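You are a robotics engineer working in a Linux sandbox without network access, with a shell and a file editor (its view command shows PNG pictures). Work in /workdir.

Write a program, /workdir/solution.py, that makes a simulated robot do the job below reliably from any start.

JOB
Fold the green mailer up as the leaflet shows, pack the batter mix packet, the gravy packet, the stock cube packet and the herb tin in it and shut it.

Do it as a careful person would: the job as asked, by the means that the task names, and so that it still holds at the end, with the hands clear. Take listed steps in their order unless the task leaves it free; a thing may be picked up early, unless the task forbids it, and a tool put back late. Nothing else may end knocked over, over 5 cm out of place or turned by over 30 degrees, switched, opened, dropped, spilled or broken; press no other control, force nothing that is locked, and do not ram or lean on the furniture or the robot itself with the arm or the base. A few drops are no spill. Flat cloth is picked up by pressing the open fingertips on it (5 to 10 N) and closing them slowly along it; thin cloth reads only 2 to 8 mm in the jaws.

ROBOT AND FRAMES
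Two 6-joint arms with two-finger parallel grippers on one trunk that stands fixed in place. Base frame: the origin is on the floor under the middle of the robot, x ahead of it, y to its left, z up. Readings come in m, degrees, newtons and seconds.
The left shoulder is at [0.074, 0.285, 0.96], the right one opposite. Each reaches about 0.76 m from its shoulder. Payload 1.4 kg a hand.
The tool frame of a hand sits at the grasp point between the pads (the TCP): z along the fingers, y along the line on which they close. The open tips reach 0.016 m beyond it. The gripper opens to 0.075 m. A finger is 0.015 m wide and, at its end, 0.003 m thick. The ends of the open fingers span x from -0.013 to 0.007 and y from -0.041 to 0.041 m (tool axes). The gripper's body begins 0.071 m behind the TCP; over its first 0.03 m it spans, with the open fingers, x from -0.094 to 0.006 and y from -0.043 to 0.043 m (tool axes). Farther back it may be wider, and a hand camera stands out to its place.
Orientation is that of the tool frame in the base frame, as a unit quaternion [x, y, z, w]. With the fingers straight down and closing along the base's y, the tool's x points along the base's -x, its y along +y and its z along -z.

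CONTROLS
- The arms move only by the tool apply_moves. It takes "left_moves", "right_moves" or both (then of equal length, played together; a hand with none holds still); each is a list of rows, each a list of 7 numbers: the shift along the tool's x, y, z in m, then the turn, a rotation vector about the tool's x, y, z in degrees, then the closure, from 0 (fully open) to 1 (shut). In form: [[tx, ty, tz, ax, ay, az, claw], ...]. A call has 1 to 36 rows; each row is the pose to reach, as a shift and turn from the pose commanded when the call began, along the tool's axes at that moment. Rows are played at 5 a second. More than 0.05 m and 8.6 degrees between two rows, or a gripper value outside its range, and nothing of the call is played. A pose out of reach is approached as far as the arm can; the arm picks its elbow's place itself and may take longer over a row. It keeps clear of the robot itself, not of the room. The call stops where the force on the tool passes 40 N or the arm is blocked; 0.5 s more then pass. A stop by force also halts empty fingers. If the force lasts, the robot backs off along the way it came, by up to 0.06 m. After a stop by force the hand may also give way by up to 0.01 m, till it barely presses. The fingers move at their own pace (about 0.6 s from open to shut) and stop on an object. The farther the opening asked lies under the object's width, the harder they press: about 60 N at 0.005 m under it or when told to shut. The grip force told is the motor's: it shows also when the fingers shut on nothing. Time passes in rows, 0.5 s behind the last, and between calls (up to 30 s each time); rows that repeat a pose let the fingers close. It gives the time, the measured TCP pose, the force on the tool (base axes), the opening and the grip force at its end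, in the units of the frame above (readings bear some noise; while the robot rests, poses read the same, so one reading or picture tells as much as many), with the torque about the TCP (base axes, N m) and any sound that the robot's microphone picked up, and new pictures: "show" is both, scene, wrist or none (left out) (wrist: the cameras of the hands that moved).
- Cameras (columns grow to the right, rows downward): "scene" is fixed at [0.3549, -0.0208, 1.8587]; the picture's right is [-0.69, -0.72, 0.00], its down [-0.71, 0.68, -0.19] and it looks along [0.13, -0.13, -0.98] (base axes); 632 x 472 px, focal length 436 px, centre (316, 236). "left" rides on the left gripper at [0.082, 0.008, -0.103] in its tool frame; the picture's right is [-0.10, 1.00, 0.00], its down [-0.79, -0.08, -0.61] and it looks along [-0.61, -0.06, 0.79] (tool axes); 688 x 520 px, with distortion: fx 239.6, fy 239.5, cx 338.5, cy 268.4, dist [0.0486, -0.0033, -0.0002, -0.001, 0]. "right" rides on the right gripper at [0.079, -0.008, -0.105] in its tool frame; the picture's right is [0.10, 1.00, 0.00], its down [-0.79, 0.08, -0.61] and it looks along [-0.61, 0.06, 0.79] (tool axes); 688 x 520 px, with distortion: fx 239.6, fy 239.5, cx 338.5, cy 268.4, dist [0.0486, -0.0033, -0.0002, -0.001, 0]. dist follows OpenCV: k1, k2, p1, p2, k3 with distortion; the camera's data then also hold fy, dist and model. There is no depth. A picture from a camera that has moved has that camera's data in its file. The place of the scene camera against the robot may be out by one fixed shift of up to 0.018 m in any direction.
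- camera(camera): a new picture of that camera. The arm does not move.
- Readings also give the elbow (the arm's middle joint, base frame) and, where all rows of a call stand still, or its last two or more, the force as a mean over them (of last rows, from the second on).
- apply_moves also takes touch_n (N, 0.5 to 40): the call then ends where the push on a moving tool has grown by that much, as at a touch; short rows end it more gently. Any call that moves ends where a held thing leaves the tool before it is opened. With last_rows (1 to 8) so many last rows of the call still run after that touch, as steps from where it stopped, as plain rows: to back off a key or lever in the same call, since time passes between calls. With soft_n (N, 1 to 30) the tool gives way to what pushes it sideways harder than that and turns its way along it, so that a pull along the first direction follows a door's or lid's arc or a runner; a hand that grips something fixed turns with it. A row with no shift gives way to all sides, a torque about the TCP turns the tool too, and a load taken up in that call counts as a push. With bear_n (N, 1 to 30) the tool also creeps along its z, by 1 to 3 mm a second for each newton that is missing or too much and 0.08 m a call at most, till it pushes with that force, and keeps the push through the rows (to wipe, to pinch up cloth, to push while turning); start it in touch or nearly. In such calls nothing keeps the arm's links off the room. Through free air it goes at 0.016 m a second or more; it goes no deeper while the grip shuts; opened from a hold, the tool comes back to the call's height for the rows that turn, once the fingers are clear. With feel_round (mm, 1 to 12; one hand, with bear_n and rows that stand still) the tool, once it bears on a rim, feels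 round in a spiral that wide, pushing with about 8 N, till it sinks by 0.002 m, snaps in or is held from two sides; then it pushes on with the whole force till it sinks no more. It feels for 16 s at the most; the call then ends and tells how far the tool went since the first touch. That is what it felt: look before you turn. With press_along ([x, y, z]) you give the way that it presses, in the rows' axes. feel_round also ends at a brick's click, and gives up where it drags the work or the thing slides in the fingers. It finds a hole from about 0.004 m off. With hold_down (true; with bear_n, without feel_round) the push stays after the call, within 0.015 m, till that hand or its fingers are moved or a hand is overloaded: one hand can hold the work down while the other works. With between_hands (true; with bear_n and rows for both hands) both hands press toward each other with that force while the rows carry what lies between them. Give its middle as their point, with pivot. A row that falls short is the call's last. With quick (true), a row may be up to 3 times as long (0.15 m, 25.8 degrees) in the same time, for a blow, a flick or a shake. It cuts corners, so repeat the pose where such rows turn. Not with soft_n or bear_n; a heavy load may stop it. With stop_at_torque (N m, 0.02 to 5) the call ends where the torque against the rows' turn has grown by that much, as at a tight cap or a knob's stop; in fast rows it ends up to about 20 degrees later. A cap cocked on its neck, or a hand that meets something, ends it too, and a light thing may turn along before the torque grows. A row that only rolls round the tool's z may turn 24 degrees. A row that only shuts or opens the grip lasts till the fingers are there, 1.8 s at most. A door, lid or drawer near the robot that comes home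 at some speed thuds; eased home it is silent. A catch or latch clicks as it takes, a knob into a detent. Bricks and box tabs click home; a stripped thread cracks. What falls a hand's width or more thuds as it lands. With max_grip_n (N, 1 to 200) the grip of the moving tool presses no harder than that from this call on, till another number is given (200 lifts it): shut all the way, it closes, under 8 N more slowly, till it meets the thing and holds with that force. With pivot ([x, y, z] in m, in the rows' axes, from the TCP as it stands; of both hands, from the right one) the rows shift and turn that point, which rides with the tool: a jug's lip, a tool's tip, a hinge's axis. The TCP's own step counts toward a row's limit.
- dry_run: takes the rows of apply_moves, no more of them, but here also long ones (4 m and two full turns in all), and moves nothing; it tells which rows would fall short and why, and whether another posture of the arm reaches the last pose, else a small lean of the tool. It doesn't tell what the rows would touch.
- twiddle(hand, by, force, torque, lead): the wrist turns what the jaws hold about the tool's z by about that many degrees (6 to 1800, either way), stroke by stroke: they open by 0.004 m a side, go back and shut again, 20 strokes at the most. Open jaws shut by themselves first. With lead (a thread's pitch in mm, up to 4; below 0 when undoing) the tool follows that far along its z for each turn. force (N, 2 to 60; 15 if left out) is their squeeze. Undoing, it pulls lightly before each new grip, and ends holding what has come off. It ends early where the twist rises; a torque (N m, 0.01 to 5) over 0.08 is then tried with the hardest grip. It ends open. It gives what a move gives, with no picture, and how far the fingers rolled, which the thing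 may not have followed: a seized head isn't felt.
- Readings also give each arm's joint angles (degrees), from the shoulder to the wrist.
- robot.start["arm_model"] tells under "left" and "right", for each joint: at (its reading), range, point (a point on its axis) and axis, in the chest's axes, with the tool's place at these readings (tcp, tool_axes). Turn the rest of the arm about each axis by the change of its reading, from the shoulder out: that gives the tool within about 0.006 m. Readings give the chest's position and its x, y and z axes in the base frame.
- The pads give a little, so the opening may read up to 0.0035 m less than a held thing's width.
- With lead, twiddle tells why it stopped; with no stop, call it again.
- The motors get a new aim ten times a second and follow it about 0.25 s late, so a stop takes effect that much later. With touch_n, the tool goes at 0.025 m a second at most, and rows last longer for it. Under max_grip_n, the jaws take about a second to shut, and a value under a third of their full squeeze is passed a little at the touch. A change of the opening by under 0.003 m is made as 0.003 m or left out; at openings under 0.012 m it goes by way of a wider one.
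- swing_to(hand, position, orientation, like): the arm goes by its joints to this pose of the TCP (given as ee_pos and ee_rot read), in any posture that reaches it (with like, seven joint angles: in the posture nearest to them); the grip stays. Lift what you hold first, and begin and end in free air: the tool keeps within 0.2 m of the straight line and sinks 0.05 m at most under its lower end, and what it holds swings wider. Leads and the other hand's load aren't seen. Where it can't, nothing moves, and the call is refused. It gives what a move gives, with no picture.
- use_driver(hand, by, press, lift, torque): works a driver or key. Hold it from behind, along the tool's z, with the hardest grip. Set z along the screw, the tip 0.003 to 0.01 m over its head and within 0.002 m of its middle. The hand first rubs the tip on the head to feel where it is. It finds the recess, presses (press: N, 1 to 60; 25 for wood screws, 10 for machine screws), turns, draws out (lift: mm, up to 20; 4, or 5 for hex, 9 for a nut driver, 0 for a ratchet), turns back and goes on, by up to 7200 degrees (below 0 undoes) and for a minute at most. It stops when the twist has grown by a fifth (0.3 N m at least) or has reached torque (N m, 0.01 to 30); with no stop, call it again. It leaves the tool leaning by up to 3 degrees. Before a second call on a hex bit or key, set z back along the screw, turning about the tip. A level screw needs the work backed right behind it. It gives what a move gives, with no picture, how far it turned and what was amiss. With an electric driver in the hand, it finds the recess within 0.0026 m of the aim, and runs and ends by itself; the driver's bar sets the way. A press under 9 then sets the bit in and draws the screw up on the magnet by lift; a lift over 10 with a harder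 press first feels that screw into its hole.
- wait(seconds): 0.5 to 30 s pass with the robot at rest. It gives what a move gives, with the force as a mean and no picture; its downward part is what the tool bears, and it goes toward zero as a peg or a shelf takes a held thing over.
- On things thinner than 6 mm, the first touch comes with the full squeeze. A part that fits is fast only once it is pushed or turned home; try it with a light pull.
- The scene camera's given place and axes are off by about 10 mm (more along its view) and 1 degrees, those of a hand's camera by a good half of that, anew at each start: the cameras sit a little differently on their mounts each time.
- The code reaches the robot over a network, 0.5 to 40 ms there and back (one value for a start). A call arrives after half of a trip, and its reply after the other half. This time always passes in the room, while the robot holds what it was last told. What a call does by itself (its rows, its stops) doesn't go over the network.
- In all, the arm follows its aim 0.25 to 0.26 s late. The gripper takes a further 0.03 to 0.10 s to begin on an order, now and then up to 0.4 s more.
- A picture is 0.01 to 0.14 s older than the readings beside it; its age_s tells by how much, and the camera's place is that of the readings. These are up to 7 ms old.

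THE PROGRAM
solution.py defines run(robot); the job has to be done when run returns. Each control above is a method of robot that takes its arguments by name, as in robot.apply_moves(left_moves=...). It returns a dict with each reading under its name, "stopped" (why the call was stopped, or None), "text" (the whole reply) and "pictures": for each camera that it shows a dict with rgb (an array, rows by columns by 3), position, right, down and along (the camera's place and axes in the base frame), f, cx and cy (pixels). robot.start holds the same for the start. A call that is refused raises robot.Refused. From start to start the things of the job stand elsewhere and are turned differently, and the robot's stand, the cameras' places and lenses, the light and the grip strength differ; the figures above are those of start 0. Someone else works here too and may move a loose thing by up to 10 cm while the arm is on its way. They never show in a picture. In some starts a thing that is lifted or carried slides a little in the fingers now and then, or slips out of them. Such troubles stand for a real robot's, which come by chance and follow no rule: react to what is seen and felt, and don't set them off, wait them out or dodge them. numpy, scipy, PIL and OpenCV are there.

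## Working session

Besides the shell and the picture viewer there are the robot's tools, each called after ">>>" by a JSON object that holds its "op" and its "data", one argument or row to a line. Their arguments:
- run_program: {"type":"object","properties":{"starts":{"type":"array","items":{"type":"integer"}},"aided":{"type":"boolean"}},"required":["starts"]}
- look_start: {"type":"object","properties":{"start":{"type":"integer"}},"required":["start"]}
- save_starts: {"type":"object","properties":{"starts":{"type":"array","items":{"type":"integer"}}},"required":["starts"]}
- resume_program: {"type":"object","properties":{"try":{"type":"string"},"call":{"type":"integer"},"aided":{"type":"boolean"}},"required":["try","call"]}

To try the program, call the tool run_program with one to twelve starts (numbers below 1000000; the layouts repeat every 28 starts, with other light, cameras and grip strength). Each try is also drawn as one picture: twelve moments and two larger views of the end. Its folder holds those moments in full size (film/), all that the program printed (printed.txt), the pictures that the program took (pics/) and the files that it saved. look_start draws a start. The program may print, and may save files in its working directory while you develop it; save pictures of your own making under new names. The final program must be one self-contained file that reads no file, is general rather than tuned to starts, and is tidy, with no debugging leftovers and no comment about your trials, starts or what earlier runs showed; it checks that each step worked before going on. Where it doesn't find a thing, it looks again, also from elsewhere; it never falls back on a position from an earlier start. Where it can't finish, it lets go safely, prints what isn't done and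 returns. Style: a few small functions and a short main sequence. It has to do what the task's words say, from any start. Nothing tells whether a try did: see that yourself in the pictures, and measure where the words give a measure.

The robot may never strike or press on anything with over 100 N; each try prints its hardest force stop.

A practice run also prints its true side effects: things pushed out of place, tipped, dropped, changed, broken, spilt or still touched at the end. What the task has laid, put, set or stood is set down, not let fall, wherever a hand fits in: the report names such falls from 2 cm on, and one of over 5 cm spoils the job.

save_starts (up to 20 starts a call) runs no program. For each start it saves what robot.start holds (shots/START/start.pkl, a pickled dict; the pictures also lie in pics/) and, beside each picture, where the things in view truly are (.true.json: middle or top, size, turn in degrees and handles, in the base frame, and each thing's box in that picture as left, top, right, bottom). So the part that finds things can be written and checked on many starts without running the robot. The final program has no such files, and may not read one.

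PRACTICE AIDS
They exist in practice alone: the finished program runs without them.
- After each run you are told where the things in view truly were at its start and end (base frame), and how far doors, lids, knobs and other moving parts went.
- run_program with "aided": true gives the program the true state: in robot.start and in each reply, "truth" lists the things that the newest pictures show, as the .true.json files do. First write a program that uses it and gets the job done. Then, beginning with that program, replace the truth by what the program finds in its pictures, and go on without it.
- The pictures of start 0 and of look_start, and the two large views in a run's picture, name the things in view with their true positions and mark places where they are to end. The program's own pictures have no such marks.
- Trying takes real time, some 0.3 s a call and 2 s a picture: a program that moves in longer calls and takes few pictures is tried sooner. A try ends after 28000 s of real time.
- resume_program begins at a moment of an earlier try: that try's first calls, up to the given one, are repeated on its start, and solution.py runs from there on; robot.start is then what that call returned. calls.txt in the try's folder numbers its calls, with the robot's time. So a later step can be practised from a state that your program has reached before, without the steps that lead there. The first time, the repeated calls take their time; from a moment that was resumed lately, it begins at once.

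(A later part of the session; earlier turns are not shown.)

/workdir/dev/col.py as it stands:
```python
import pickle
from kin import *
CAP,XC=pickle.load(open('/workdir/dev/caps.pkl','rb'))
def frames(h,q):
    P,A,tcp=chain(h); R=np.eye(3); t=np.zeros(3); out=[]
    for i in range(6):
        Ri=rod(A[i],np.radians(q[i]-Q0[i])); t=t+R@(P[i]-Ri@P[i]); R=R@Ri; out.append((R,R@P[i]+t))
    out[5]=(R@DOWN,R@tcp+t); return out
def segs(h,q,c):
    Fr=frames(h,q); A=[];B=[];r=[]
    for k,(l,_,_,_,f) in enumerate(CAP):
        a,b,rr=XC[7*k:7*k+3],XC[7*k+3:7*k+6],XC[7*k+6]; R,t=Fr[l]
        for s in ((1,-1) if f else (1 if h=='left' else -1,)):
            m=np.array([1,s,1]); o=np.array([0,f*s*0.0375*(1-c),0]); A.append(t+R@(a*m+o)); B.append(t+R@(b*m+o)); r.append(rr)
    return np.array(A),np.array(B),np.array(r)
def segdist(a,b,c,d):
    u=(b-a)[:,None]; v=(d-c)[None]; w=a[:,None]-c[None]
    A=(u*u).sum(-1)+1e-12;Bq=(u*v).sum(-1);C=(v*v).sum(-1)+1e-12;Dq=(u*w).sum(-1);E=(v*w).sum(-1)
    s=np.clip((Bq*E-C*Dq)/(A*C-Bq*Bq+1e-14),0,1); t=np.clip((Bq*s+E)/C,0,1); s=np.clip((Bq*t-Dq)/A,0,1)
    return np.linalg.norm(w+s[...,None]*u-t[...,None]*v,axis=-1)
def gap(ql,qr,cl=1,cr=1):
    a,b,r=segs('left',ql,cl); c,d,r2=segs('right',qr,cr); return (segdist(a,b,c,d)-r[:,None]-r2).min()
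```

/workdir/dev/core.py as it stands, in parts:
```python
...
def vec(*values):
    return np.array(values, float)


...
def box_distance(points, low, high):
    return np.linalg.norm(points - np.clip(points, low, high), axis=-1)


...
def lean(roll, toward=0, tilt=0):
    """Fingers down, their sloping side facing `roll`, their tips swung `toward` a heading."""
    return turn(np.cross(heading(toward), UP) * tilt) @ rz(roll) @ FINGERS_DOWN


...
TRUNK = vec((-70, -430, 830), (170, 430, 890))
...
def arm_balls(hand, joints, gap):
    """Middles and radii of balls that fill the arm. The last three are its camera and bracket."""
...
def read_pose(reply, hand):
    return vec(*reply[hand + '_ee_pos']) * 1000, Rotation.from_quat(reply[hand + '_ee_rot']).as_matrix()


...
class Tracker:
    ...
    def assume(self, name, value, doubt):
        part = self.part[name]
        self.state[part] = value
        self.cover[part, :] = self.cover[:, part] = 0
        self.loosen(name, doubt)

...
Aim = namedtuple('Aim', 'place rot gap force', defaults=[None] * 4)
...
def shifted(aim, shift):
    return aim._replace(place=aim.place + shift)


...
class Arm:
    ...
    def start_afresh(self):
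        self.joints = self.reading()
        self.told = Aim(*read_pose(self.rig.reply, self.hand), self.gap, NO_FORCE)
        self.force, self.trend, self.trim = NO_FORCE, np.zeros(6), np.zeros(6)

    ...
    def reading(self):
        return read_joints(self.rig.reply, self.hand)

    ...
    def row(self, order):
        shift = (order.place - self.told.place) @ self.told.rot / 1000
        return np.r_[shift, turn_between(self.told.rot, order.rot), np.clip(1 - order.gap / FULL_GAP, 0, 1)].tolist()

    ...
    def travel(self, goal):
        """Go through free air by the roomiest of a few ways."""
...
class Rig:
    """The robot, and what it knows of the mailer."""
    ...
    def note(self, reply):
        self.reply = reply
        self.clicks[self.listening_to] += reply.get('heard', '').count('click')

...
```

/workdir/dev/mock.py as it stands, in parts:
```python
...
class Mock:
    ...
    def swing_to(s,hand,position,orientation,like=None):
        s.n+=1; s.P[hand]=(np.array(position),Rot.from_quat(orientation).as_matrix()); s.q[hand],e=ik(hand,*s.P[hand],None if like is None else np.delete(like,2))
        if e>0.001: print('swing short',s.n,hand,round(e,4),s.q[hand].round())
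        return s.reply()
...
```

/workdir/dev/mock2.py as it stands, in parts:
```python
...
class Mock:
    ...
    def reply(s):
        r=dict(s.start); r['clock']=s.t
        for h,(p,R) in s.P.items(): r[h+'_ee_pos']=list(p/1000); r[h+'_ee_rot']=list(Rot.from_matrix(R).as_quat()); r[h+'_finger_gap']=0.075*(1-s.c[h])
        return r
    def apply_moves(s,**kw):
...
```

>>> {"op": "run_program", "data": {
  "starts": [21,12,9,7],
  "aided": true
}}

```text
start 21: the program ran to its end; ended at 114 s after 73 calls; force stops 0; side effects: kit box is still touched; picture: runs/092_start21/film.png
truly, at the start (base frame, m): green mailer middle [0.414, 0.092, 0.741], turned -101.0 degrees; batter mix packet middle [0.533, -0.244, 0.755], turned -33.0 degrees; green mailer inside top [0.418, 0.091, 0.743], turned -101.0 degrees; gravy packet middle [0.489, -0.304, 0.754], turned -38.0 degrees; stock cube packet middle [0.445, -0.363, 0.753], turned -34.0 degrees; herb tin middle [0.401, -0.423, 0.754], turned -39.0 degrees; green mailer right front ear middle [0.291, -0.021, 0.741], turned to -0.0 degrees (shut 90.0, open 0.0); green mailer front wall middle [0.317, 0.112, 0.741], turned to 0.0 degrees (shut 90.0, open 0.0); green mailer right outer wall middle [0.386, -0.046, 0.741], turned to 0.0 degrees (shut 90.0, open 0.0); green mailer right wall top middle [0.378, -0.081, 0.741], turned to 0.0 degrees (shut 90.0, open 0.0); green mailer right inner wall middle [0.371, -0.116, 0.741], turned to 0.0 degrees (shut 90.0, open 0.0); green mailer right back ear middle [0.483, -0.06, 0.741], turned to 0.0 degrees (shut 90.0, open 0.0); small steel tray middle [0.469, -0.331, 0.746], turned -36.0 degrees; green mailer left front ear middle [0.345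, 0.243, 0.741], turned to -0.0 degrees (shut 90.0, open 0.0); green mailer back wall middle [0.511, 0.072, 0.741], turned to -0.0 degrees (shut 90.0, open 0.0); green mailer left outer wall middle [0.442, 0.23, 0.741], turned to 0.0 degrees (shut 90.0, open 0.0)
truly, at the end (base frame, m): green mailer middle [0.375, 0.175, 0.741], turned -87.0 degrees; batter mix packet middle [0.533, -0.244, 0.755], turned -33.0 degrees; green mailer inside top [0.379, 0.176, 0.743], turned -87.0 degrees; gravy packet middle [0.489, -0.304, 0.754], turned -38.0 degrees; stock cube packet middle [0.445, -0.363, 0.753], turned -34.0 degrees; herb tin middle [0.401, -0.423, 0.754], turned -39.0 degrees; green mailer back wall middle [0.474, 0.181, 0.742], turned to 0.0 degrees (shut 90.0, open 0.0); green mailer right outer wall middle [0.384, 0.035, 0.742], turned to 0.0 degrees (shut 90.0, open 0.0); green mailer right back ear middle [0.481, 0.047, 0.742], turned to 0.0 degrees (shut 90.0, open 0.0); green mailer right wall top middle [0.386, -0.001, 0.742], turned to 0.0 degrees (shut 90.0, open 0.0); green mailer front wall middle [0.277, 0.169, 0.742], turned to -0.0 degrees (shut 90.0, open 0.0); green mailer right front ear middle [0.286, 0.035, 0.742], turned to 0.2 degrees (shut 90.0, open 0.0); green mailer right inner wall middle [0.388, -0.036, 0.742], turned to 0.0 degrees (shut 90.0, open 0.0); green mailer lid middle [0.571, 0.187, 0.742], turned to -0.0 degrees (shut 90.0, open 0.0); green mailer right lid wing middle [0.58, 0.066, 0.742], turned to 0.0 degrees (shut 90.0, open 0.0); green mailer left wall top middle [0.365, 0.352, 0.742], turned to 0.0 degrees (shut 90.0, open 0.0)
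truly, parts that move: green mailer right front ear turns from 90 (shut) to 0 (open) degrees: -0 at the start, -0 to 0.2 on the way, 0.2 at the end; green mailer front wall turns from 90 (shut) to 0 (open) degrees: 0 at the start, 0 to 0 on the way, -0 at the end; green mailer right outer wall turns from 90 (shut) to 0 (open) degrees: 0 at the start, 0 to 0 on the way, 0 at the end; green mailer right wall top turns from 90 (shut) to 0 (open) degrees: 0 at the start, 0 to 0 on the way, 0 at the end; green mailer right inner wall turns from 90 (shut) to 0 (open) degrees: 0 at the start, 0 to 0 on the way, 0 at the end; green mailer right back ear turns from 90 (shut) to 0 (open) degrees: 0 at the start, 0 to 0 on the way, 0 at the end; green mailer left front ear turns from 90 (shut) to 0 (open) degrees: -0 at the start, -0 to -0 on the way, 0 at the end; green mailer back wall turns from 90 (shut) to 0 (open) degrees: -0 at the start, -0 to -0 on the way, 0 at the end
== #73 lift_front_edge 2 t=114 real=180

start 12: the program ran to its end; ended at 485 s after 341 calls; force stops 0; side effects: kit box left back ear is still touched; kit box left dust is still touched; picture: runs/092_start12/film.png
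truly, at the start (base frame, m): green mailer middle [0.46, 0.295, 0.741], turned -121.0 degrees; batter mix packet middle [0.398, -0.112, 0.755], turned 111.0 degrees; green mailer inside top [0.464, 0.292, 0.743], turned -121.0 degrees; gravy packet middle [0.468, -0.089, 0.754], turned 106.0 degrees; stock cube packet middle [0.539, -0.066, 0.753], turned 110.0 degrees; herb tin middle [0.609, -0.043, 0.754], turned 105.0 degrees; green mailer right front ear middle [0.307, 0.229, 0.741], turned to -0.0 degrees (shut 90.0, open 0.0); green mailer right outer wall middle [0.388, 0.174, 0.741], turned to 0.0 degrees (shut 90.0, open 0.0); green mailer right wall top middle [0.369, 0.143, 0.741], turned to 0.0 degrees (shut 90.0, open 0.0); green mailer front wall middle [0.375, 0.345, 0.741], turned to 0.0 degrees (shut 90.0, open 0.0); green mailer right inner wall middle [0.351, 0.112, 0.741], turned to 0.0 degrees (shut 90.0, open 0.0); green mailer right back ear middle [0.475, 0.129, 0.741], turned to 0.0 degrees (shut 90.0, open 0.0); green mailer back wall middle [0.545, 0.244, 0.741], turned to -0.0 degrees (shut 90.0, open 0.0); green mailer left front ear middle [0.446, 0.46, 0.741], turned to -0.0 degrees (shut 90.0, open 0.0); green mailer left outer wall middle [0.533, 0.416, 0.741], turned to 0.0 degrees (shut 90.0, open 0.0); green mailer right lid wing middle [0.568, 0.089, 0.741], turned to 0.0 degrees (shut 90.0, open 0.0)
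truly, at the end (base frame, m): green mailer middle [0.353, 0.241, 0.742], turned -91.0 degrees; batter mix packet middle [0.4, -0.088, 0.755], turned 106.0 degrees; green mailer inside top [0.357, 0.241, 0.743], turned -91.0 degrees; gravy packet middle [0.472, -0.071, 0.754], turned 101.0 degrees; stock cube packet middle [0.544, -0.055, 0.753], turned 105.0 degrees; herb tin middle [0.617, -0.039, 0.754], turned 100.0 degrees; green mailer left back ear middle [0.389, 0.347, 0.772], turned to 88.9 degrees (shut 90.0, open 0.0); green mailer left outer wall middle [0.354, 0.382, 0.742], turned to 0.8 degrees (shut 90.0, open 0.0); green mailer left front ear middle [0.316, 0.347, 0.774], turned to 89.7 degrees (shut 90.0, open 0.0); green mailer left wall top middle [0.355, 0.418, 0.742], turned to 0.1 degrees (shut 90.0, open 0.0); green mailer left inner wall middle [0.355, 0.454, 0.743], turned to 0.0 degrees (shut 90.0, open 0.0); green mailer left lid wing middle [0.41, 0.361, 0.873], turned to 17.1 degrees (shut 90.0, open 0.0); green mailer back wall middle [0.418, 0.241, 0.774], turned to 92.0 degrees (shut 90.0, open 0.0); green mailer front wall middle [0.285, 0.242, 0.774], turned to 88.2 degrees (shut 90.0, open 0.0); green mailer right inner wall middle [0.351, 0.029, 0.742], turned to -0.0 degrees (shut 90.0, open 0.0); green mailer lid middle [0.416, 0.241, 0.871], turned to -0.9 degrees (shut 90.0, open 0.0)
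truly, parts that move: green mailer right front ear turns from 90 (shut) to 0 (open) degrees: -0 at the start, -68.1 to 158.3 on the way, 88.1 at the end; green mailer right outer wall turns from 90 (shut) to 0 (open) degrees: 0 at the start, -0.1 to 1.9 on the way, -0 at the end; green mailer right wall top turns from 90 (shut) to 0 (open) degrees: 0 at the start, -0.1 to 0.5 on the way, 0.1 at the end; green mailer front wall turns from 90 (shut) to 0 (open) degrees: 0 at the start, 0 to 158.1 on the way, 88.2 at the end; green mailer right inner wall turns from 90 (shut) to 0 (open) degrees: 0 at the start, -0.2 to 0 on the way, -0 at the end; green mailer right back ear turns from 90 (shut) to 0 (open) degrees: 0 at the start, -1.5 to 153.7 on the way, 88.4 at the end; green mailer back wall turns from 90 (shut) to 0 (open) degrees: -0 at the start, -0 to 111.6 on the way, 92 at the end; green mailer left front ear turns from 90 (shut) to 0 (open) degrees: -0 at the start, -68.1 to 155.9 on the way, 89.7 at the end
== #341 lift_side_edge right 2 t=485 real=872

start 9: the program ran to its end; ended at 452 s after 309 calls; force stops 0; side effects: kit box left front ear is still touched; kit box left back ear is still touched; kit box left dust is still touched; picture: runs/092_start9/film.png
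truly, at the start (base frame, m): green mailer middle [0.304, 0.133, 0.741], turned -74.0 degrees; batter mix packet middle [0.22, -0.234, 0.755], turned 101.0 degrees; green mailer inside top [0.307, 0.134, 0.743], turned -74.0 degrees; gravy packet middle [0.293, -0.224, 0.754], turned 96.0 degrees; stock cube packet middle [0.366, -0.213, 0.753], turned 100.0 degrees; herb tin middle [0.44, -0.202, 0.754], turned 95.0 degrees; green mailer front wall middle [0.209, 0.105, 0.741], turned to 0.0 degrees (shut 90.0, open 0.0); green mailer right front ear middle [0.248, -0.024, 0.741], turned to -0.0 degrees (shut 90.0, open 0.0); green mailer right outer wall middle [0.343, -0.003, 0.741], turned to 0.0 degrees (shut 90.0, open 0.0); small steel tray middle [0.327, -0.219, 0.746], turned 98.0 degrees; green mailer right wall top middle [0.353, -0.037, 0.741], turned to 0.0 degrees (shut 90.0, open 0.0); green mailer back wall middle [0.399, 0.161, 0.741], turned to -0.0 degrees (shut 90.0, open 0.0); green mailer right inner wall middle [0.363, -0.071, 0.741], turned to 0.0 degrees (shut 90.0, open 0.0); green mailer right back ear middle [0.435, 0.031, 0.741], turned to 0.0 degrees (shut 90.0, open 0.0); green mailer left front ear middle [0.172, 0.234, 0.741], turned to -0.0 degrees (shut 90.0, open 0.0); green mailer left outer wall middle [0.264, 0.268, 0.741], turned to 0.0 degrees (shut 90.0, open 0.0)
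truly, at the end (base frame, m): green mailer middle [0.368, 0.192, 0.742], turned -90.0 degrees; batter mix packet middle [0.22, -0.234, 0.755], turned 101.0 degrees; green mailer inside top [0.372, 0.192, 0.743], turned -90.0 degrees; gravy packet middle [0.293, -0.224, 0.754], turned 96.0 degrees; stock cube packet middle [0.366, -0.213, 0.753], turned 100.0 degrees; herb tin middle [0.44, -0.202, 0.754], turned 95.0 degrees; green mailer left back ear middle [0.404, 0.297, 0.772], turned to 89.9 degrees (shut 90.0, open 0.0); green mailer left front ear middle [0.331, 0.298, 0.774], turned to 89.4 degrees (shut 90.0, open 0.0); green mailer left outer wall middle [0.369, 0.333, 0.742], turned to 0.8 degrees (shut 90.0, open 0.0); green mailer left wall top middle [0.369, 0.369, 0.742], turned to 0.0 degrees (shut 90.0, open 0.0); green mailer left lid wing middle [0.423, 0.313, 0.873], turned to 18.6 degrees (shut 90.0, open 0.0); green mailer left inner wall middle [0.369, 0.405, 0.743], turned to 0.0 degrees (shut 90.0, open 0.0); green mailer back wall middle [0.434, 0.192, 0.774], turned to 92.0 degrees (shut 90.0, open 0.0); green mailer front wall middle [0.301, 0.193, 0.774], turned to 87.9 degrees (shut 90.0, open 0.0); green mailer right lid wing middle [0.43, 0.071, 0.873], turned to 1.4 degrees (shut 90.0, open 0.0); green mailer lid middle [0.431, 0.192, 0.872], turned to -0.4 degrees (shut 90.0, open 0.0)
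truly, parts that move: green mailer front wall turns from 90 (shut) to 0 (open) degrees: 0 at the start, 0 to 153.1 on the way, 87.9 at the end; green mailer right front ear turns from 90 (shut) to 0 (open) degrees: -0 at the start, -51.4 to 155.5 on the way, 85 at the end; green mailer right outer wall turns from 90 (shut) to 0 (open) degrees: 0 at the start, -0.3 to 3.6 on the way, 0.1 at the end; green mailer right wall top turns from 90 (shut) to 0 (open) degrees: 0 at the start, 0 to 11.3 on the way, 0.6 at the end; green mailer back wall turns from 90 (shut) to 0 (open) degrees: -0 at the start, -0.1 to 109.5 on the way, 92 at the end; green mailer right inner wall turns from 90 (shut) to 0 (open) degrees: 0 at the start, -0.2 to 10.8 on the way, 0.4 at the end; green mailer right back ear turns from 90 (shut) to 0 (open) degrees: 0 at the start, -1.5 to 145.3 on the way, 83.4 at the end; green mailer left front ear turns from 90 (shut) to 0 (open) degrees: -0 at the start, -51.4 to 151.7 on the way, 89.4 at the end
== #309 lift_side_edge right 2 t=452 real=821

start 7: the program ran to its end; ended at 149 s after 104 calls; force stops 0; side effects: kit box is still touched; picture: runs/092_start7/film.png
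truly, at the start (base frame, m): green mailer middle [0.451, 0.272, 0.741], turned -142.0 degrees; batter mix packet middle [0.659, -0.172, 0.755], turned -89.0 degrees; green mailer inside top [0.453, 0.269, 0.743], turned -142.0 degrees; gravy packet middle [0.585, -0.17, 0.754], turned -94.0 degrees; stock cube packet middle [0.511, -0.167, 0.753], turned -90.0 degrees; herb tin middle [0.437, -0.164, 0.754], turned -95.0 degrees; green mailer right inner wall middle [0.283, 0.141, 0.741], turned to 0.0 degrees (shut 90.0, open 0.0); green mailer right wall top middle [0.311, 0.163, 0.741], turned to 0.0 degrees (shut 90.0, open 0.0); green mailer right outer wall middle [0.339, 0.185, 0.741], turned to 0.0 degrees (shut 90.0, open 0.0); green mailer right back ear middle [0.404, 0.112, 0.741], turned to 0.0 degrees (shut 90.0, open 0.0); green mailer right front ear middle [0.284, 0.266, 0.741], turned to -0.0 degrees (shut 90.0, open 0.0); green mailer right lid wing middle [0.477, 0.042, 0.741], turned to 0.0 degrees (shut 90.0, open 0.0); green mailer back wall middle [0.512, 0.194, 0.741], turned to -0.0 degrees (shut 90.0, open 0.0); green mailer front wall middle [0.39, 0.35, 0.741], turned to 0.0 degrees (shut 90.0, open 0.0); green mailer lid middle [0.572, 0.117, 0.741], turned to 0.0 degrees (shut 90.0, open 0.0); pot stand frame middle [0.555, -0.565, 0.749], turned -90.0 degrees
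truly, at the end (base frame, m): green mailer middle [0.375, 0.171, 0.741], turned -93.0 degrees; batter mix packet middle [0.659, -0.172, 0.755], turned -89.0 degrees; green mailer inside top [0.379, 0.171, 0.743], turned -93.0 degrees; gravy packet middle [0.585, -0.17, 0.754], turned -94.0 degrees; stock cube packet middle [0.511, -0.167, 0.753], turned -90.0 degrees; herb tin middle [0.437, -0.164, 0.754], turned -95.0 degrees; green mailer back wall middle [0.474, 0.166, 0.742], turned to 0.0 degrees (shut 90.0, open 0.0); green mailer right outer wall middle [0.368, 0.031, 0.742], turned to 0.0 degrees (shut 90.0, open 0.0); green mailer right back ear middle [0.466, 0.032, 0.742], turned to 0.0 degrees (shut 90.0, open 0.0); green mailer right wall top middle [0.366, -0.005, 0.742], turned to 0.0 degrees (shut 90.0, open 0.0); green mailer front wall middle [0.276, 0.176, 0.742], turned to 0.0 degrees (shut 90.0, open 0.0); green mailer right front ear middle [0.27, 0.042, 0.742], turned to 0.0 degrees (shut 90.0, open 0.0); green mailer right inner wall middle [0.364, -0.04, 0.742], turned to 0.0 degrees (shut 90.0, open 0.0); green mailer lid middle [0.571, 0.162, 0.742], turned to -0.0 degrees (shut 90.0, open 0.0); green mailer left wall top middle [0.384, 0.348, 0.742], turned to 0.3 degrees (shut 90.0, open 0.0); green mailer right lid wing middle [0.566, 0.04, 0.742], turned to 0.0 degrees (shut 90.0, open 0.0)
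truly, parts that move: green mailer right inner wall turns from 90 (shut) to 0 (open) degrees: 0 at the start, 0 to 0 on the way, 0 at the end; green mailer right wall top turns from 90 (shut) to 0 (open) degrees: 0 at the start, 0 to 0.1 on the way, 0 at the end; green mailer right outer wall turns from 90 (shut) to 0 (open) degrees: 0 at the start, 0 to 0 on the way, 0 at the end; green mailer right back ear turns from 90 (shut) to 0 (open) degrees: 0 at the start, 0 to 0 on the way, 0 at the end; green mailer right front ear turns from 90 (shut) to 0 (open) degrees: -0 at the start, -0 to -0 on the way, 0 at the end; green mailer right lid wing turns from 90 (shut) to 0 (open) degrees: 0 at the start, 0 to 0 on the way, 0 at the end; green mailer back wall turns from 90 (shut) to 0 (open) degrees: -0 at the start, -0 to -0 on the way, 0 at the end; green mailer front wall turns from 90 (shut) to 0 (open) degrees: 0 at the start, 0 to 0 on the way, 0 at the end
== #104 lift_front_edge 2 t=149 real=228
```

```bash
cd /workdir; for s in 21 7 12 9; do echo "--- $s"; grep -E "^==|lift_edge|   !#" -B0 runs/092_start$s/log.txt | cut -c1-150 ; grep -B1 -E "lift_edge" runs/092_start$s/log.txt | grep touch_down; done; echo; sed -n '1,/STEP fold the front/p' runs/092_start12/log.txt | cut -c1-250
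```

```text
--- 21
== #15 STEP lay it within reach t=24 real=27
== #15 slide_blank 0 t=24 real=27
--
== #39 STEP fold the front wall t=53 real=79
== #39 raise_front 0 t=53 real=79
== #39 lift_front_edge 0 t=53 real=79
--
#54 lift_edge l(-26 -134 -3) e(4 -3 -2) F(0 -15 5) g75 r(36 26 -1) e(-2 -4 -4) F(1 7 21) g0 
#55 lift_edge l(-8 -37 66) e(22 70 15) F(1 -1 -1) g75 r(37 26 -1) e(-1 -4 -4) F(2 4 21) g0 
#56 lift_edge l(-27 -146 33) e(3 6 0) F(1 2 -1) g75 r(38 29 -1) e(0 -1 -4) F(0 2 21) g0 
#57 lift_edge l(-25 -138 78) e(5 6 0) F(0 0 0) g75 
--
== #60 lift_front_edge 1 t=89 real=137
--
#67 lift_edge l(-28 -134 -4) e(2 -3 -2) F(2 -16 -2) g75 r(37 25 -1) e(-2 -5 -4) F(0 9 20) g0 
#68 lift_edge l(-4 -27 72) e(26 80 21) F(0 -1 -1) g75 r(38 25 -1) e(-2 -4 -4) F(2 6 22) g0 
#69 lift_edge l(-29 -147 32) e(1 5 -1) F(1 1 -1) g75 r(40 28 -1) e(0 -1 -4) F(1 1 22) g0 
#70 lift_edge l(-32 -143 79) e(-2 1 0) F(1 0 -1) g75 
--
== #73 lift_front_edge 2 t=114 real=180
#53 touch_down l(-30 -142 -2) e(0 0 -2) F(-1 0 0) g75 
#66 touch_down l(-29 -141 -1) e(1 1 -1) F(1 -1 2) g75 
--- 7
== #15 STEP lay it within reach t=26 real=27
== #15 slide_blank 0 t=26 real=27
--
== #44 slide_blank 1 t=60 real=82
--
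== #70 STEP fold the front wall t=89 real=130
== #70 raise_front 0 t=89 real=130
== #70 lift_front_edge 0 t=89 real=130
--
#85 lift_edge l(-28 -136 -3) e(2 -5 -1) F(1 -14 2) g75 r(41 29 -3) e(4 -3 -6) F(6 5 23) g0 
#86 lift_edge l(-11 -35 69) e(19 74 17) F(0 -1 -1) g75 r(40 30 -3) e(4 -3 -6) F(4 5 22) g0 M+(0 2 0 t0) 
#87 lift_edge l(-30 -149 33) e(0 5 0) F(-1 0 -1) g75 r(39 34 -1) e(2 1 -4) F(5 0 22) g0 
#88 lift_edge l(-26 -140 78) e(4 7 0) F(0 0 -1) g75 
--
== #91 lift_front_edge 1 t=124 real=186
--
#98 lift_edge l(-28 -138 -3) e(2 -7 -2) F(1 -15 4) g75 r(44 26 -3) e(4 -3 -6) F(3 7 22) g0 
#99 lift_edge l(-8 -26 75) e(22 85 23) F(0 -2 -1) g75 r(44 26 -3) e(4 -3 -6) F(3 4 22) g0 
#100 lift_edge l(-29 -150 34) e(1 6 0) F(0 2 1) g75 r(43 30 -1) e(3 1 -4) F(3 0 21) g0 
#101 lift_edge l(-27 -140 79) e(3 8 0) F(1 0 0) g75 
--
== #104 lift_front_edge 2 t=149 real=228
#84 touch_down l(-29 -142 -2) e(1 0 -2) F(0 0 1) g75 
#97 touch_down l(-29 -143 -1) e(1 -1 -1) F(0 1 1) g75 
--- 12
== #15 STEP lay it within reach t=28 real=30
== #15 slide_blank 0 t=28 real=30
--
== #41 slide_blank 1 t=61 real=88
--
== #63 STEP fold the front wall t=86 real=125
== #63 raise_front 0 t=86 real=125
== #63 lift_front_edge 0 t=86 real=125
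--
#78 lift_edge l(-30 -123 -2) e(0 8 -1) F(-1 -12 1) g75 r(40 28 0) e(0 -3 -3) F(4 6 23) g0 M+(0 3 -1 t0) 
#79 lift_edge l(-27 -63 54) e(3 32 2) F(0 -5 -4) g75 r(41 30 0) e(1 -1 -3) F(6 3 24) g0 M+(-1 5 -2 t0) F=84 
#80 lift_edge l(-33 -138 34) e(-3 3 0) F(1 2 -1) g74 r(42 33 1) e(2 2 -2) F(4 0 22) g0 F=43 
#81 lift_edge l(-27 -125 79) e(3 9 0) F(1 -1 0) g74 
--
== #108 STEP fold the back wall t=158 real=243
== #108 raise_back 0 t=158 real=243
== #108 lift_lid 0 t=158 real=243
== #108 pinch_up_wing 0 t=158 real=243
--
== #187 STEP fold the ears in t=276 real=425
== #187 carry_to_spot 0 t=276 real=425
--
== #205 fold_flaps right 0 t=302 real=462
--
== #252 fold_flaps left 0 t=368 real=608
--
== #299 STEP fold the side walls t=427 real=740
== #299 fold_side right 0 t=427 real=740
== #299 lift_side_edge right 0 t=427 real=740
== #299 hold_back_upright 0 t=427 real=740
--
   !#312 left hand out of reach, approached as fa row 1 (row 1: the arm would meet the robot's body; short by 0.004 m and 1.0 degrees)
--
   !#322 left hand out of reach, approached as fa row 2 (row 2: the arm would meet the robot's body; short by 0.004 m and 1.0 degrees)
#322 lift_edge r(250 -12 3) e(7 -2 0) F(3 -1 3) g75 l(-107 18 19) e(-1 -3 -3) F(1 0 11) g3 
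   !#323 left hand out of reach, approached as fa row 15 (row 15: the arm would meet the robot's body; short by 0.004 m and 1.0 degrees)
#323 lift_edge r(236 -14 49) e(21 -4 -14) F(6 -2 0) g75 l(-108 18 19) e(-2 -3 -3) F(-1 0 10) g3 LO=2 
#324 lift_edge r(309 -22 34) e(41 -12 -3) F(-2 2 -1) g75 l(-109 19 19) e(-3 -2 -3) F(2 0 11) g3 
#325 lift_edge r(292 -10 77) e(32 0 -6) F(0 0 0) g75 
--
== #328 lift_side_edge right 1 t=464 real=819
--
   !#335 left hand out of reach, approached as fa row 6 (row 6: the arm would meet the robot's body; short by 0.004 m and 1.0 degrees)
#335 lift_edge r(267 -19 4) e(24 -9 1) F(4 -2 4) g74 l(-107 18 19) e(-2 -2 -3) F(0 0 11) g3 batte(398 -92 15 107 0) gravy(470 -75 14 102 0) stock(542 
#336 lift_edge r(241 -14 49) e(10 -4 -14) F(2 -2 0) g74 l(-108 18 19) e(-3 -2 -3) F(1 -1 12) g3 batte(400 -88 15 106 0) gravy(472 -71 14 101 0) 
#337 lift_edge r(335 -22 40) e(50 -12 1) F(-1 1 -1) g74 l(-109 19 19) e(-4 -2 -3) F(3 2 10) g3 
#338 lift_edge r(314 -14 81) e(37 -4 -2) F(-1 -1 0) g74 
--
== #341 lift_side_edge right 2 t=485 real=872
#77 touch_down l(-30 -143 -1) e(0 -1 -1) F(0 0 1) g74 
--- 9
== #15 STEP lay it within reach t=24 real=27
== #15 slide_blank 0 t=24 real=27
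--
== #39 STEP fold the front wall t=54 real=74
== #39 raise_front 0 t=54 real=74
== #39 lift_front_edge 0 t=54 real=74
--
#54 lift_edge l(-29 -126 0) e(1 5 0) F(-2 -12 1) g75 r(40 24 1) e(0 -5 -2) F(4 6 23) g0 
#55 lift_edge l(-33 -94 53) e(-3 4 1) F(-2 -9 4) g75 r(41 26 0) e(0 -3 -3) F(3 4 23) g0 M+(0 4 -1 t0) F=56 
#56 lift_edge l(-31 -143 35) e(-1 1 0) F(0 2 -1) g75 r(42 29 1) e(2 0 -2) F(3 1 23) g0 F=27 
#57 lift_edge l(-27 -137 79) e(3 0 0) F(1 -1 0) g75 
--
== #84 STEP fold the back wall t=127 real=197
== #84 raise_back 0 t=127 real=197
== #84 lift_lid 0 t=127 real=197
== #84 pinch_up_wing 0 t=127 real=197
--
== #163 STEP fold the ears in t=246 real=375
== #163 carry_to_spot 0 t=246 real=375
--
== #182 fold_flaps right 0 t=273 real=419
--
== #224 fold_flaps left 0 t=335 real=563
--
== #266 STEP fold the side walls t=390 real=683
== #266 fold_side right 0 t=390 real=683
== #266 lift_side_edge right 0 t=390 real=683
== #266 hold_back_upright 0 t=390 real=683
--
   !#280 left hand out of reach, approached as fa row 3 (row 3: the arm would meet the robot's body; short by 0.006 m and 1.0 degrees)
--
#290 lift_edge r(237 -11 2) e(-6 -1 1) F(6 -2 2) g75 l(-103 16 19) e(3 -5 -4) F(-3 1 12) g3 
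#291 lift_edge r(227 -19 52) e(24 -9 -9) F(12 -3 0) g75 l(-105 16 19) e(1 -4 -4) F(-4 1 14) g4 M+(-3 -3 -2 t4) LFe=90 LO=4 RT=11 RI=11 
#292 lift_edge r(256 -11 32) e(1 -1 -4) F(-2 2 -1) g75 l(-106 16 19) e(0 -5 -4) F(0 1 13) g3 LO=1 RT=-0 RI=0 
#293 lift_edge r(249 -6 79) e(1 4 -2) F(0 0 0) g75 
--
== #296 lift_side_edge right 1 t=431 real=771
--
   !#303 left hand out of reach, approached as fa row 4 (row 4: the arm would meet the robot's body; short by 0.003 m and 1.0 degrees)
#303 lift_edge r(248 -12 1) e(5 -2 1) F(5 -1 4) g75 l(-103 14 17) e(2 -7 -6) F(0 4 10) g3 
#304 lift_edge r(228 -18 45) e(15 -8 -16) F(7 -2 -2) g74 l(-104 16 19) e(1 -4 -4) F(-2 0 10) g2 M+(1 -1 0 t3) LO=3 
#305 lift_edge r(292 -24 34) e(26 -14 -2) F(-1 2 0) g75 l(-107 15 18) e(-2 -5 -5) F(2 2 9) g2 LO=1 
#306 lift_edge r(278 -13 77) e(20 -3 -3) F(0 0 0) g75 
--
== #309 lift_side_edge right 2 t=452 real=821
#53 touch_down l(-30 -143 0) e(0 -1 0) F(2 0 6) g75 
#289 touch_down r(253 -10 1) e(-1 0 1) F(-2 1 9) g74 

#5 LOOK slr 0.93 at(456 298 -120) err(-4 3 1)
#10 LOOK slr 0.93 at(458 299 -120) err(-2 4 1)
#15 LOOK slr 0.97 at(459 298 -120) err(-1 3 1)
== #15 STEP lay it within reach t=28 real=30
== #15 slide_blank 0 t=28 real=30
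#20 LOOK slr 0.92 at(459 299 -120) err(-1 4 1)
#21 touch_down l(-183 82 11) e(3 -2 -3) F(0 0 0) g0 r(190 -85 14) e(4 -1 0) F(0 0 1) g0 
#24 touch_down l(-186 85 4) e(0 1 4) F(2 -1 11) g0 r(187 -85 8) e(1 -1 8) F(3 0 9) g0 
#25 slide_blank l(-172 70 6) e(-6 6 2) F(-4 3 0) g0 r(184 -80 8) e(18 -16 1) F(9 -2 8) g0 M+(6 -2 1 t0) 
#34 slide_blank l(-76 -90 5) e(-1 1 1) F(-3 3 4) g0 r(284 -31 8) e(8 2 0) F(-2 0 0) g0 M+(35 -60 21 t0) 
#35 slide_blank l(-87 -87 4) e(5 -1 0) F(2 -1 1) g0 r(290 -35 7) e(-2 2 3) F(-1 -1 1) g0 M+(-2 0 0 t0) 
#36 slide_blank l(-99 -84 57) e(-3 1 -3) F(0 0 0) g0 r(295 -37 57) e(-1 2 -3) F(0 1 0) g0 
#41 LOOK slr 0.95 at(389 272 -98) err(-1 4 1)
== #41 slide_blank 1 t=61 real=88
#46 LOOK slr 0.93 at(390 271 -98) err(0 3 1)
#47 touch_down l(-184 83 13) e(2 -1 -1) F(0 0 1) g0 r(188 -85 13) e(2 -1 -1) F(0 0 1) g0 
#50 touch_down l(-185 85 4) e(1 1 4) F(1 -2 7) g0 r(185 -84 4) e(-1 0 4) F(0 -1 8) g0 
#51 slide_blank l(-175 74 5) e(-10 11 1) F(-2 3 1) g0 r(185 -80 4) e(20 -17 0) F(4 -4 7) g0 
#56 slide_blank l(-151 16 4) e(-10 8 0) F(-4 4 2) g0 r(208 -57 6) e(4 12 2) F(1 0 0) g0 M+(24 -28 12 t0) 
#57 slide_blank l(-154 14 3) e(2 -5 -1) F(3 -3 1) g0 r(218 -75 8) e(-1 5 4) F(-1 1 0) g0 M+(2 -4 1 t0) 
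#58 slide_blank l(-165 24 61) e(-6 3 1) F(0 0 -1) g0 r(224 -78 58) e(2 4 -2) F(1 0 0) g0 
#63 LOOK slr 0.94 at(359 243 -86) err(0 2 0)
== #63 STEP fold the front wall t=86 real=125
```

```bash
cd /workdir; cat dev/core.py > solution.py; cat >> solution.py <<'E'

def run(robot):
    rig=Rig(robot); rig.tracker.assume('place',[385,180,-90],vec(1,1,1))
    L,R=rig.left,rig.right
    L.travel(Aim(vec(-100,20,60),lean(90,90,38),0)); R.travel(Aim(vec(300,0,100),lean(180),0))
    def st(t):
        print(t,[(a.hand,(read_pose(rig.reply,a.hand)[0]-a.told.place).round(1)) for a in (L,R)])
    st('start')
    def call(a,b):
        r=robot.apply_moves(left_moves=[L.row(shifted(L.told,x)) for x in a],right_moves=[R.row(shifted(R.told,x)) for x in b]); rig.note(r)
        print({k:v for k,v in r.items() if 'reach' in k or k=='stopped' or 'row' in k})
    call([vec(-10*k,0,0) for k in range(1,25)],[vec(0,0,3*k) for k in range(1,25)]); st('in')
    print(rig.reply['text'][:700])
    m,r=arm_balls('left',L.reading(),0); d=box_distance(m,*TRUNK)-r; print('model gap',d[6:].min(),d[6:].argmin()+6)
    call([vec(10*k,0,0) for k in range(1,11)],[vec(0,0,-3*k) for k in range(1,11)]); st('back 100/30')
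    for a in (L,R):
        p=read_pose(rig.reply,a.hand)[0]
        r=robot.swing_to(hand=a.hand,position=rig.reply[a.hand+'_ee_pos'],orientation=rig.reply[a.hand+'_ee_rot'],like=rig.reply[a.hand+'_joint angles']); print(r['clock']-rig.reply['clock'],(read_pose(r,a.hand)[0]-p).round(1)); rig.note(r)
        a.start_afresh()
    L.travel(Aim(vec(-100,20,60),lean(90,90,38),0)); R.travel(Aim(vec(300,0,100),lean(180),0)); st('again')
E
```

```text
(no output)
```

>>> {"op": "run_program", "data": {
  "starts": [21],
  "aided": true
}}

```text
start 21: the program ran to its end; ended at 15 s after 8 calls; force stops 0; side effects: none; picture: runs/093_start21/film.png
truly, at the start (base frame, m): green mailer middle [0.414, 0.092, 0.741], turned -101.0 degrees; batter mix packet middle [0.533, -0.244, 0.755], turned -33.0 degrees; green mailer inside top [0.418, 0.091, 0.743], turned -101.0 degrees; gravy packet middle [0.489, -0.304, 0.754], turned -38.0 degrees; stock cube packet middle [0.445, -0.363, 0.753], turned -34.0 degrees; herb tin middle [0.401, -0.423, 0.754], turned -39.0 degrees; green mailer right front ear middle [0.291, -0.021, 0.741], turned to -0.0 degrees (shut 90.0, open 0.0); green mailer front wall middle [0.317, 0.112, 0.741], turned to 0.0 degrees (shut 90.0, open 0.0); green mailer right outer wall middle [0.386, -0.046, 0.741], turned to 0.0 degrees (shut 90.0, open 0.0); green mailer right wall top middle [0.378, -0.081, 0.741], turned to 0.0 degrees (shut 90.0, open 0.0); green mailer right inner wall middle [0.371, -0.116, 0.741], turned to 0.0 degrees (shut 90.0, open 0.0); green mailer right back ear middle [0.483, -0.06, 0.741], turned to 0.0 degrees (shut 90.0, open 0.0); small steel tray middle [0.469, -0.331, 0.746],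 turned -36.0 degrees; green mailer left front ear middle [0.345, 0.243, 0.741], turned to -0.0 degrees (shut 90.0, open 0.0); green mailer back wall middle [0.511, 0.072, 0.741], turned to -0.0 degrees (shut 90.0, open 0.0); green mailer left outer wall middle [0.442, 0.23, 0.741], turned to 0.0 degrees (shut 90.0, open 0.0)
truly, at the end (base frame, m): green mailer middle [0.414, 0.092, 0.741], turned -101.0 degrees; batter mix packet middle [0.533, -0.244, 0.755], turned -33.0 degrees; gravy packet middle [0.489, -0.304, 0.754], turned -38.0 degrees; stock cube packet middle [0.445, -0.363, 0.753], turned -34.0 degrees; herb tin middle [0.401, -0.423, 0.754], turned -39.0 degrees; green mailer left wall top middle [0.449, 0.265, 0.741], turned to 0.0 degrees (shut 90.0, open 0.0); green mailer left front ear middle [0.345, 0.243, 0.741], turned to -0.0 degrees (shut 90.0, open 0.0); green mailer left inner wall middle [0.456, 0.3, 0.741], turned to 0.0 degrees (shut 90.0, open 0.0); green mailer left outer wall middle [0.442, 0.23, 0.741], turned to 0.0 degrees (shut 90.0, open 0.0); green mailer right inner wall middle [0.371, -0.116, 0.741], turned to 0.0 degrees (shut 90.0, open 0.0); green mailer right wall top middle [0.378, -0.081, 0.741], turned to 0.0 degrees (shut 90.0, open 0.0); green mailer right outer wall middle [0.386, -0.046, 0.741], turned to 0.0 degrees (shut 90.0, open 0.0); green mailer right back ear middle [0.483, -0.06, 0.741], turned to 0.0 degrees (shut 90.0, open 0.0); green mailer right front ear middle [0.291, -0.021, 0.741], turned to -0.0 degrees (shut 90.0, open 0.0); green mailer left back ear middle [0.536, 0.205, 0.741], turned to 0.0 degrees (shut 90.0, open 0.0); green mailer front wall middle [0.317, 0.112, 0.741], turned to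 0.0 degrees (shut 90.0, open 0.0)
truly, parts that move: green mailer right front ear turns from 90 (shut) to 0 (open) degrees: -0 at the start, -0 to -0 on the way, -0 at the end; green mailer front wall turns from 90 (shut) to 0 (open) degrees: 0 at the start, 0 to 0 on the way, 0 at the end; green mailer right outer wall turns from 90 (shut) to 0 (open) degrees: 0 at the start, 0 to 0 on the way, 0 at the end; green mailer right wall top turns from 90 (shut) to 0 (open) degrees: 0 at the start, 0 to 0 on the way, 0 at the end; green mailer right inner wall turns from 90 (shut) to 0 (open) degrees: 0 at the start, 0 to 0 on the way, 0 at the end; green mailer right back ear turns from 90 (shut) to 0 (open) degrees: 0 at the start, 0 to 0 on the way, 0 at the end; green mailer left front ear turns from 90 (shut) to 0 (open) degrees: -0 at the start, -0 to -0 on the way, -0 at the end; green mailer back wall turns from 90 (shut) to 0 (open) degrees: -0 at the start, -0 to -0 on the way, -0 at the end
start [('left', array([ 1.9, -4.1,  5.3])), ('right', array([-7.9, -4.6,  3. ]))]
{'stopped': None, 'left hand out of reach, approached as far as the arm can': "row 8 (row 8: the arm would meet the robot's body; short by 0.01 m and 0.0 degrees)"}
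in [('left', array([-65.8,  -0.7,  -0.1])), ('right', array([-3.5, -2.1, 16. ]))]
clock: 8.9
left_ee_pos: [0.323, 0.284, 0.804]
left_ee_rot: [0.003, 0.949, 0.007, 0.316]
left_contact_force: [1.0, 0.0, -1.4]
left_ft_torque: [0.01, -0.04, -0.02]
left_finger_gap: 0.0
left_gripper_force: 31.9
left_joint angles: [5.3, -3.9, 0.0, 160.4, -13.2, 93.8, 3.6]
left_elbow: [0.062, 0.3, 1.223]
left hand out of reach, approached as far as the arm can: row 8 (row 8: the arm would meet the robot's body; short by 0.01 m and 0.0 degrees)
right_ee_pos: [0.385, -0.122, 0.8664]
right_ee_rot: [0.708, -0.706, -0.001, 0.005]
right_contact_force: [-0.9, -0.4, -1.0]
right_ft_torque: [0.0, 0.01, 0.0]
right_finger_gap: 0.0
right_gripper_force: 35.7
right_joint angles: [34.3, 31.1, 0.0, 91.0, 58.5, 89
model gap -10.97620225583833 36
{'stopped': None}
back 100/30 [('left', array([29.3, -2.4,  3.6])), ('right', array([2.2, 1.8, 5.3]))]
0.6999999999999993 [-0.8 -0.2 -1.8]
0.8000000000000007 [ 0.1 -0.3  0.6]
again [('left', array([1.5, 2.8, 1.5])), ('right', array([ 4. ,  4.5, -6.3]))]
```

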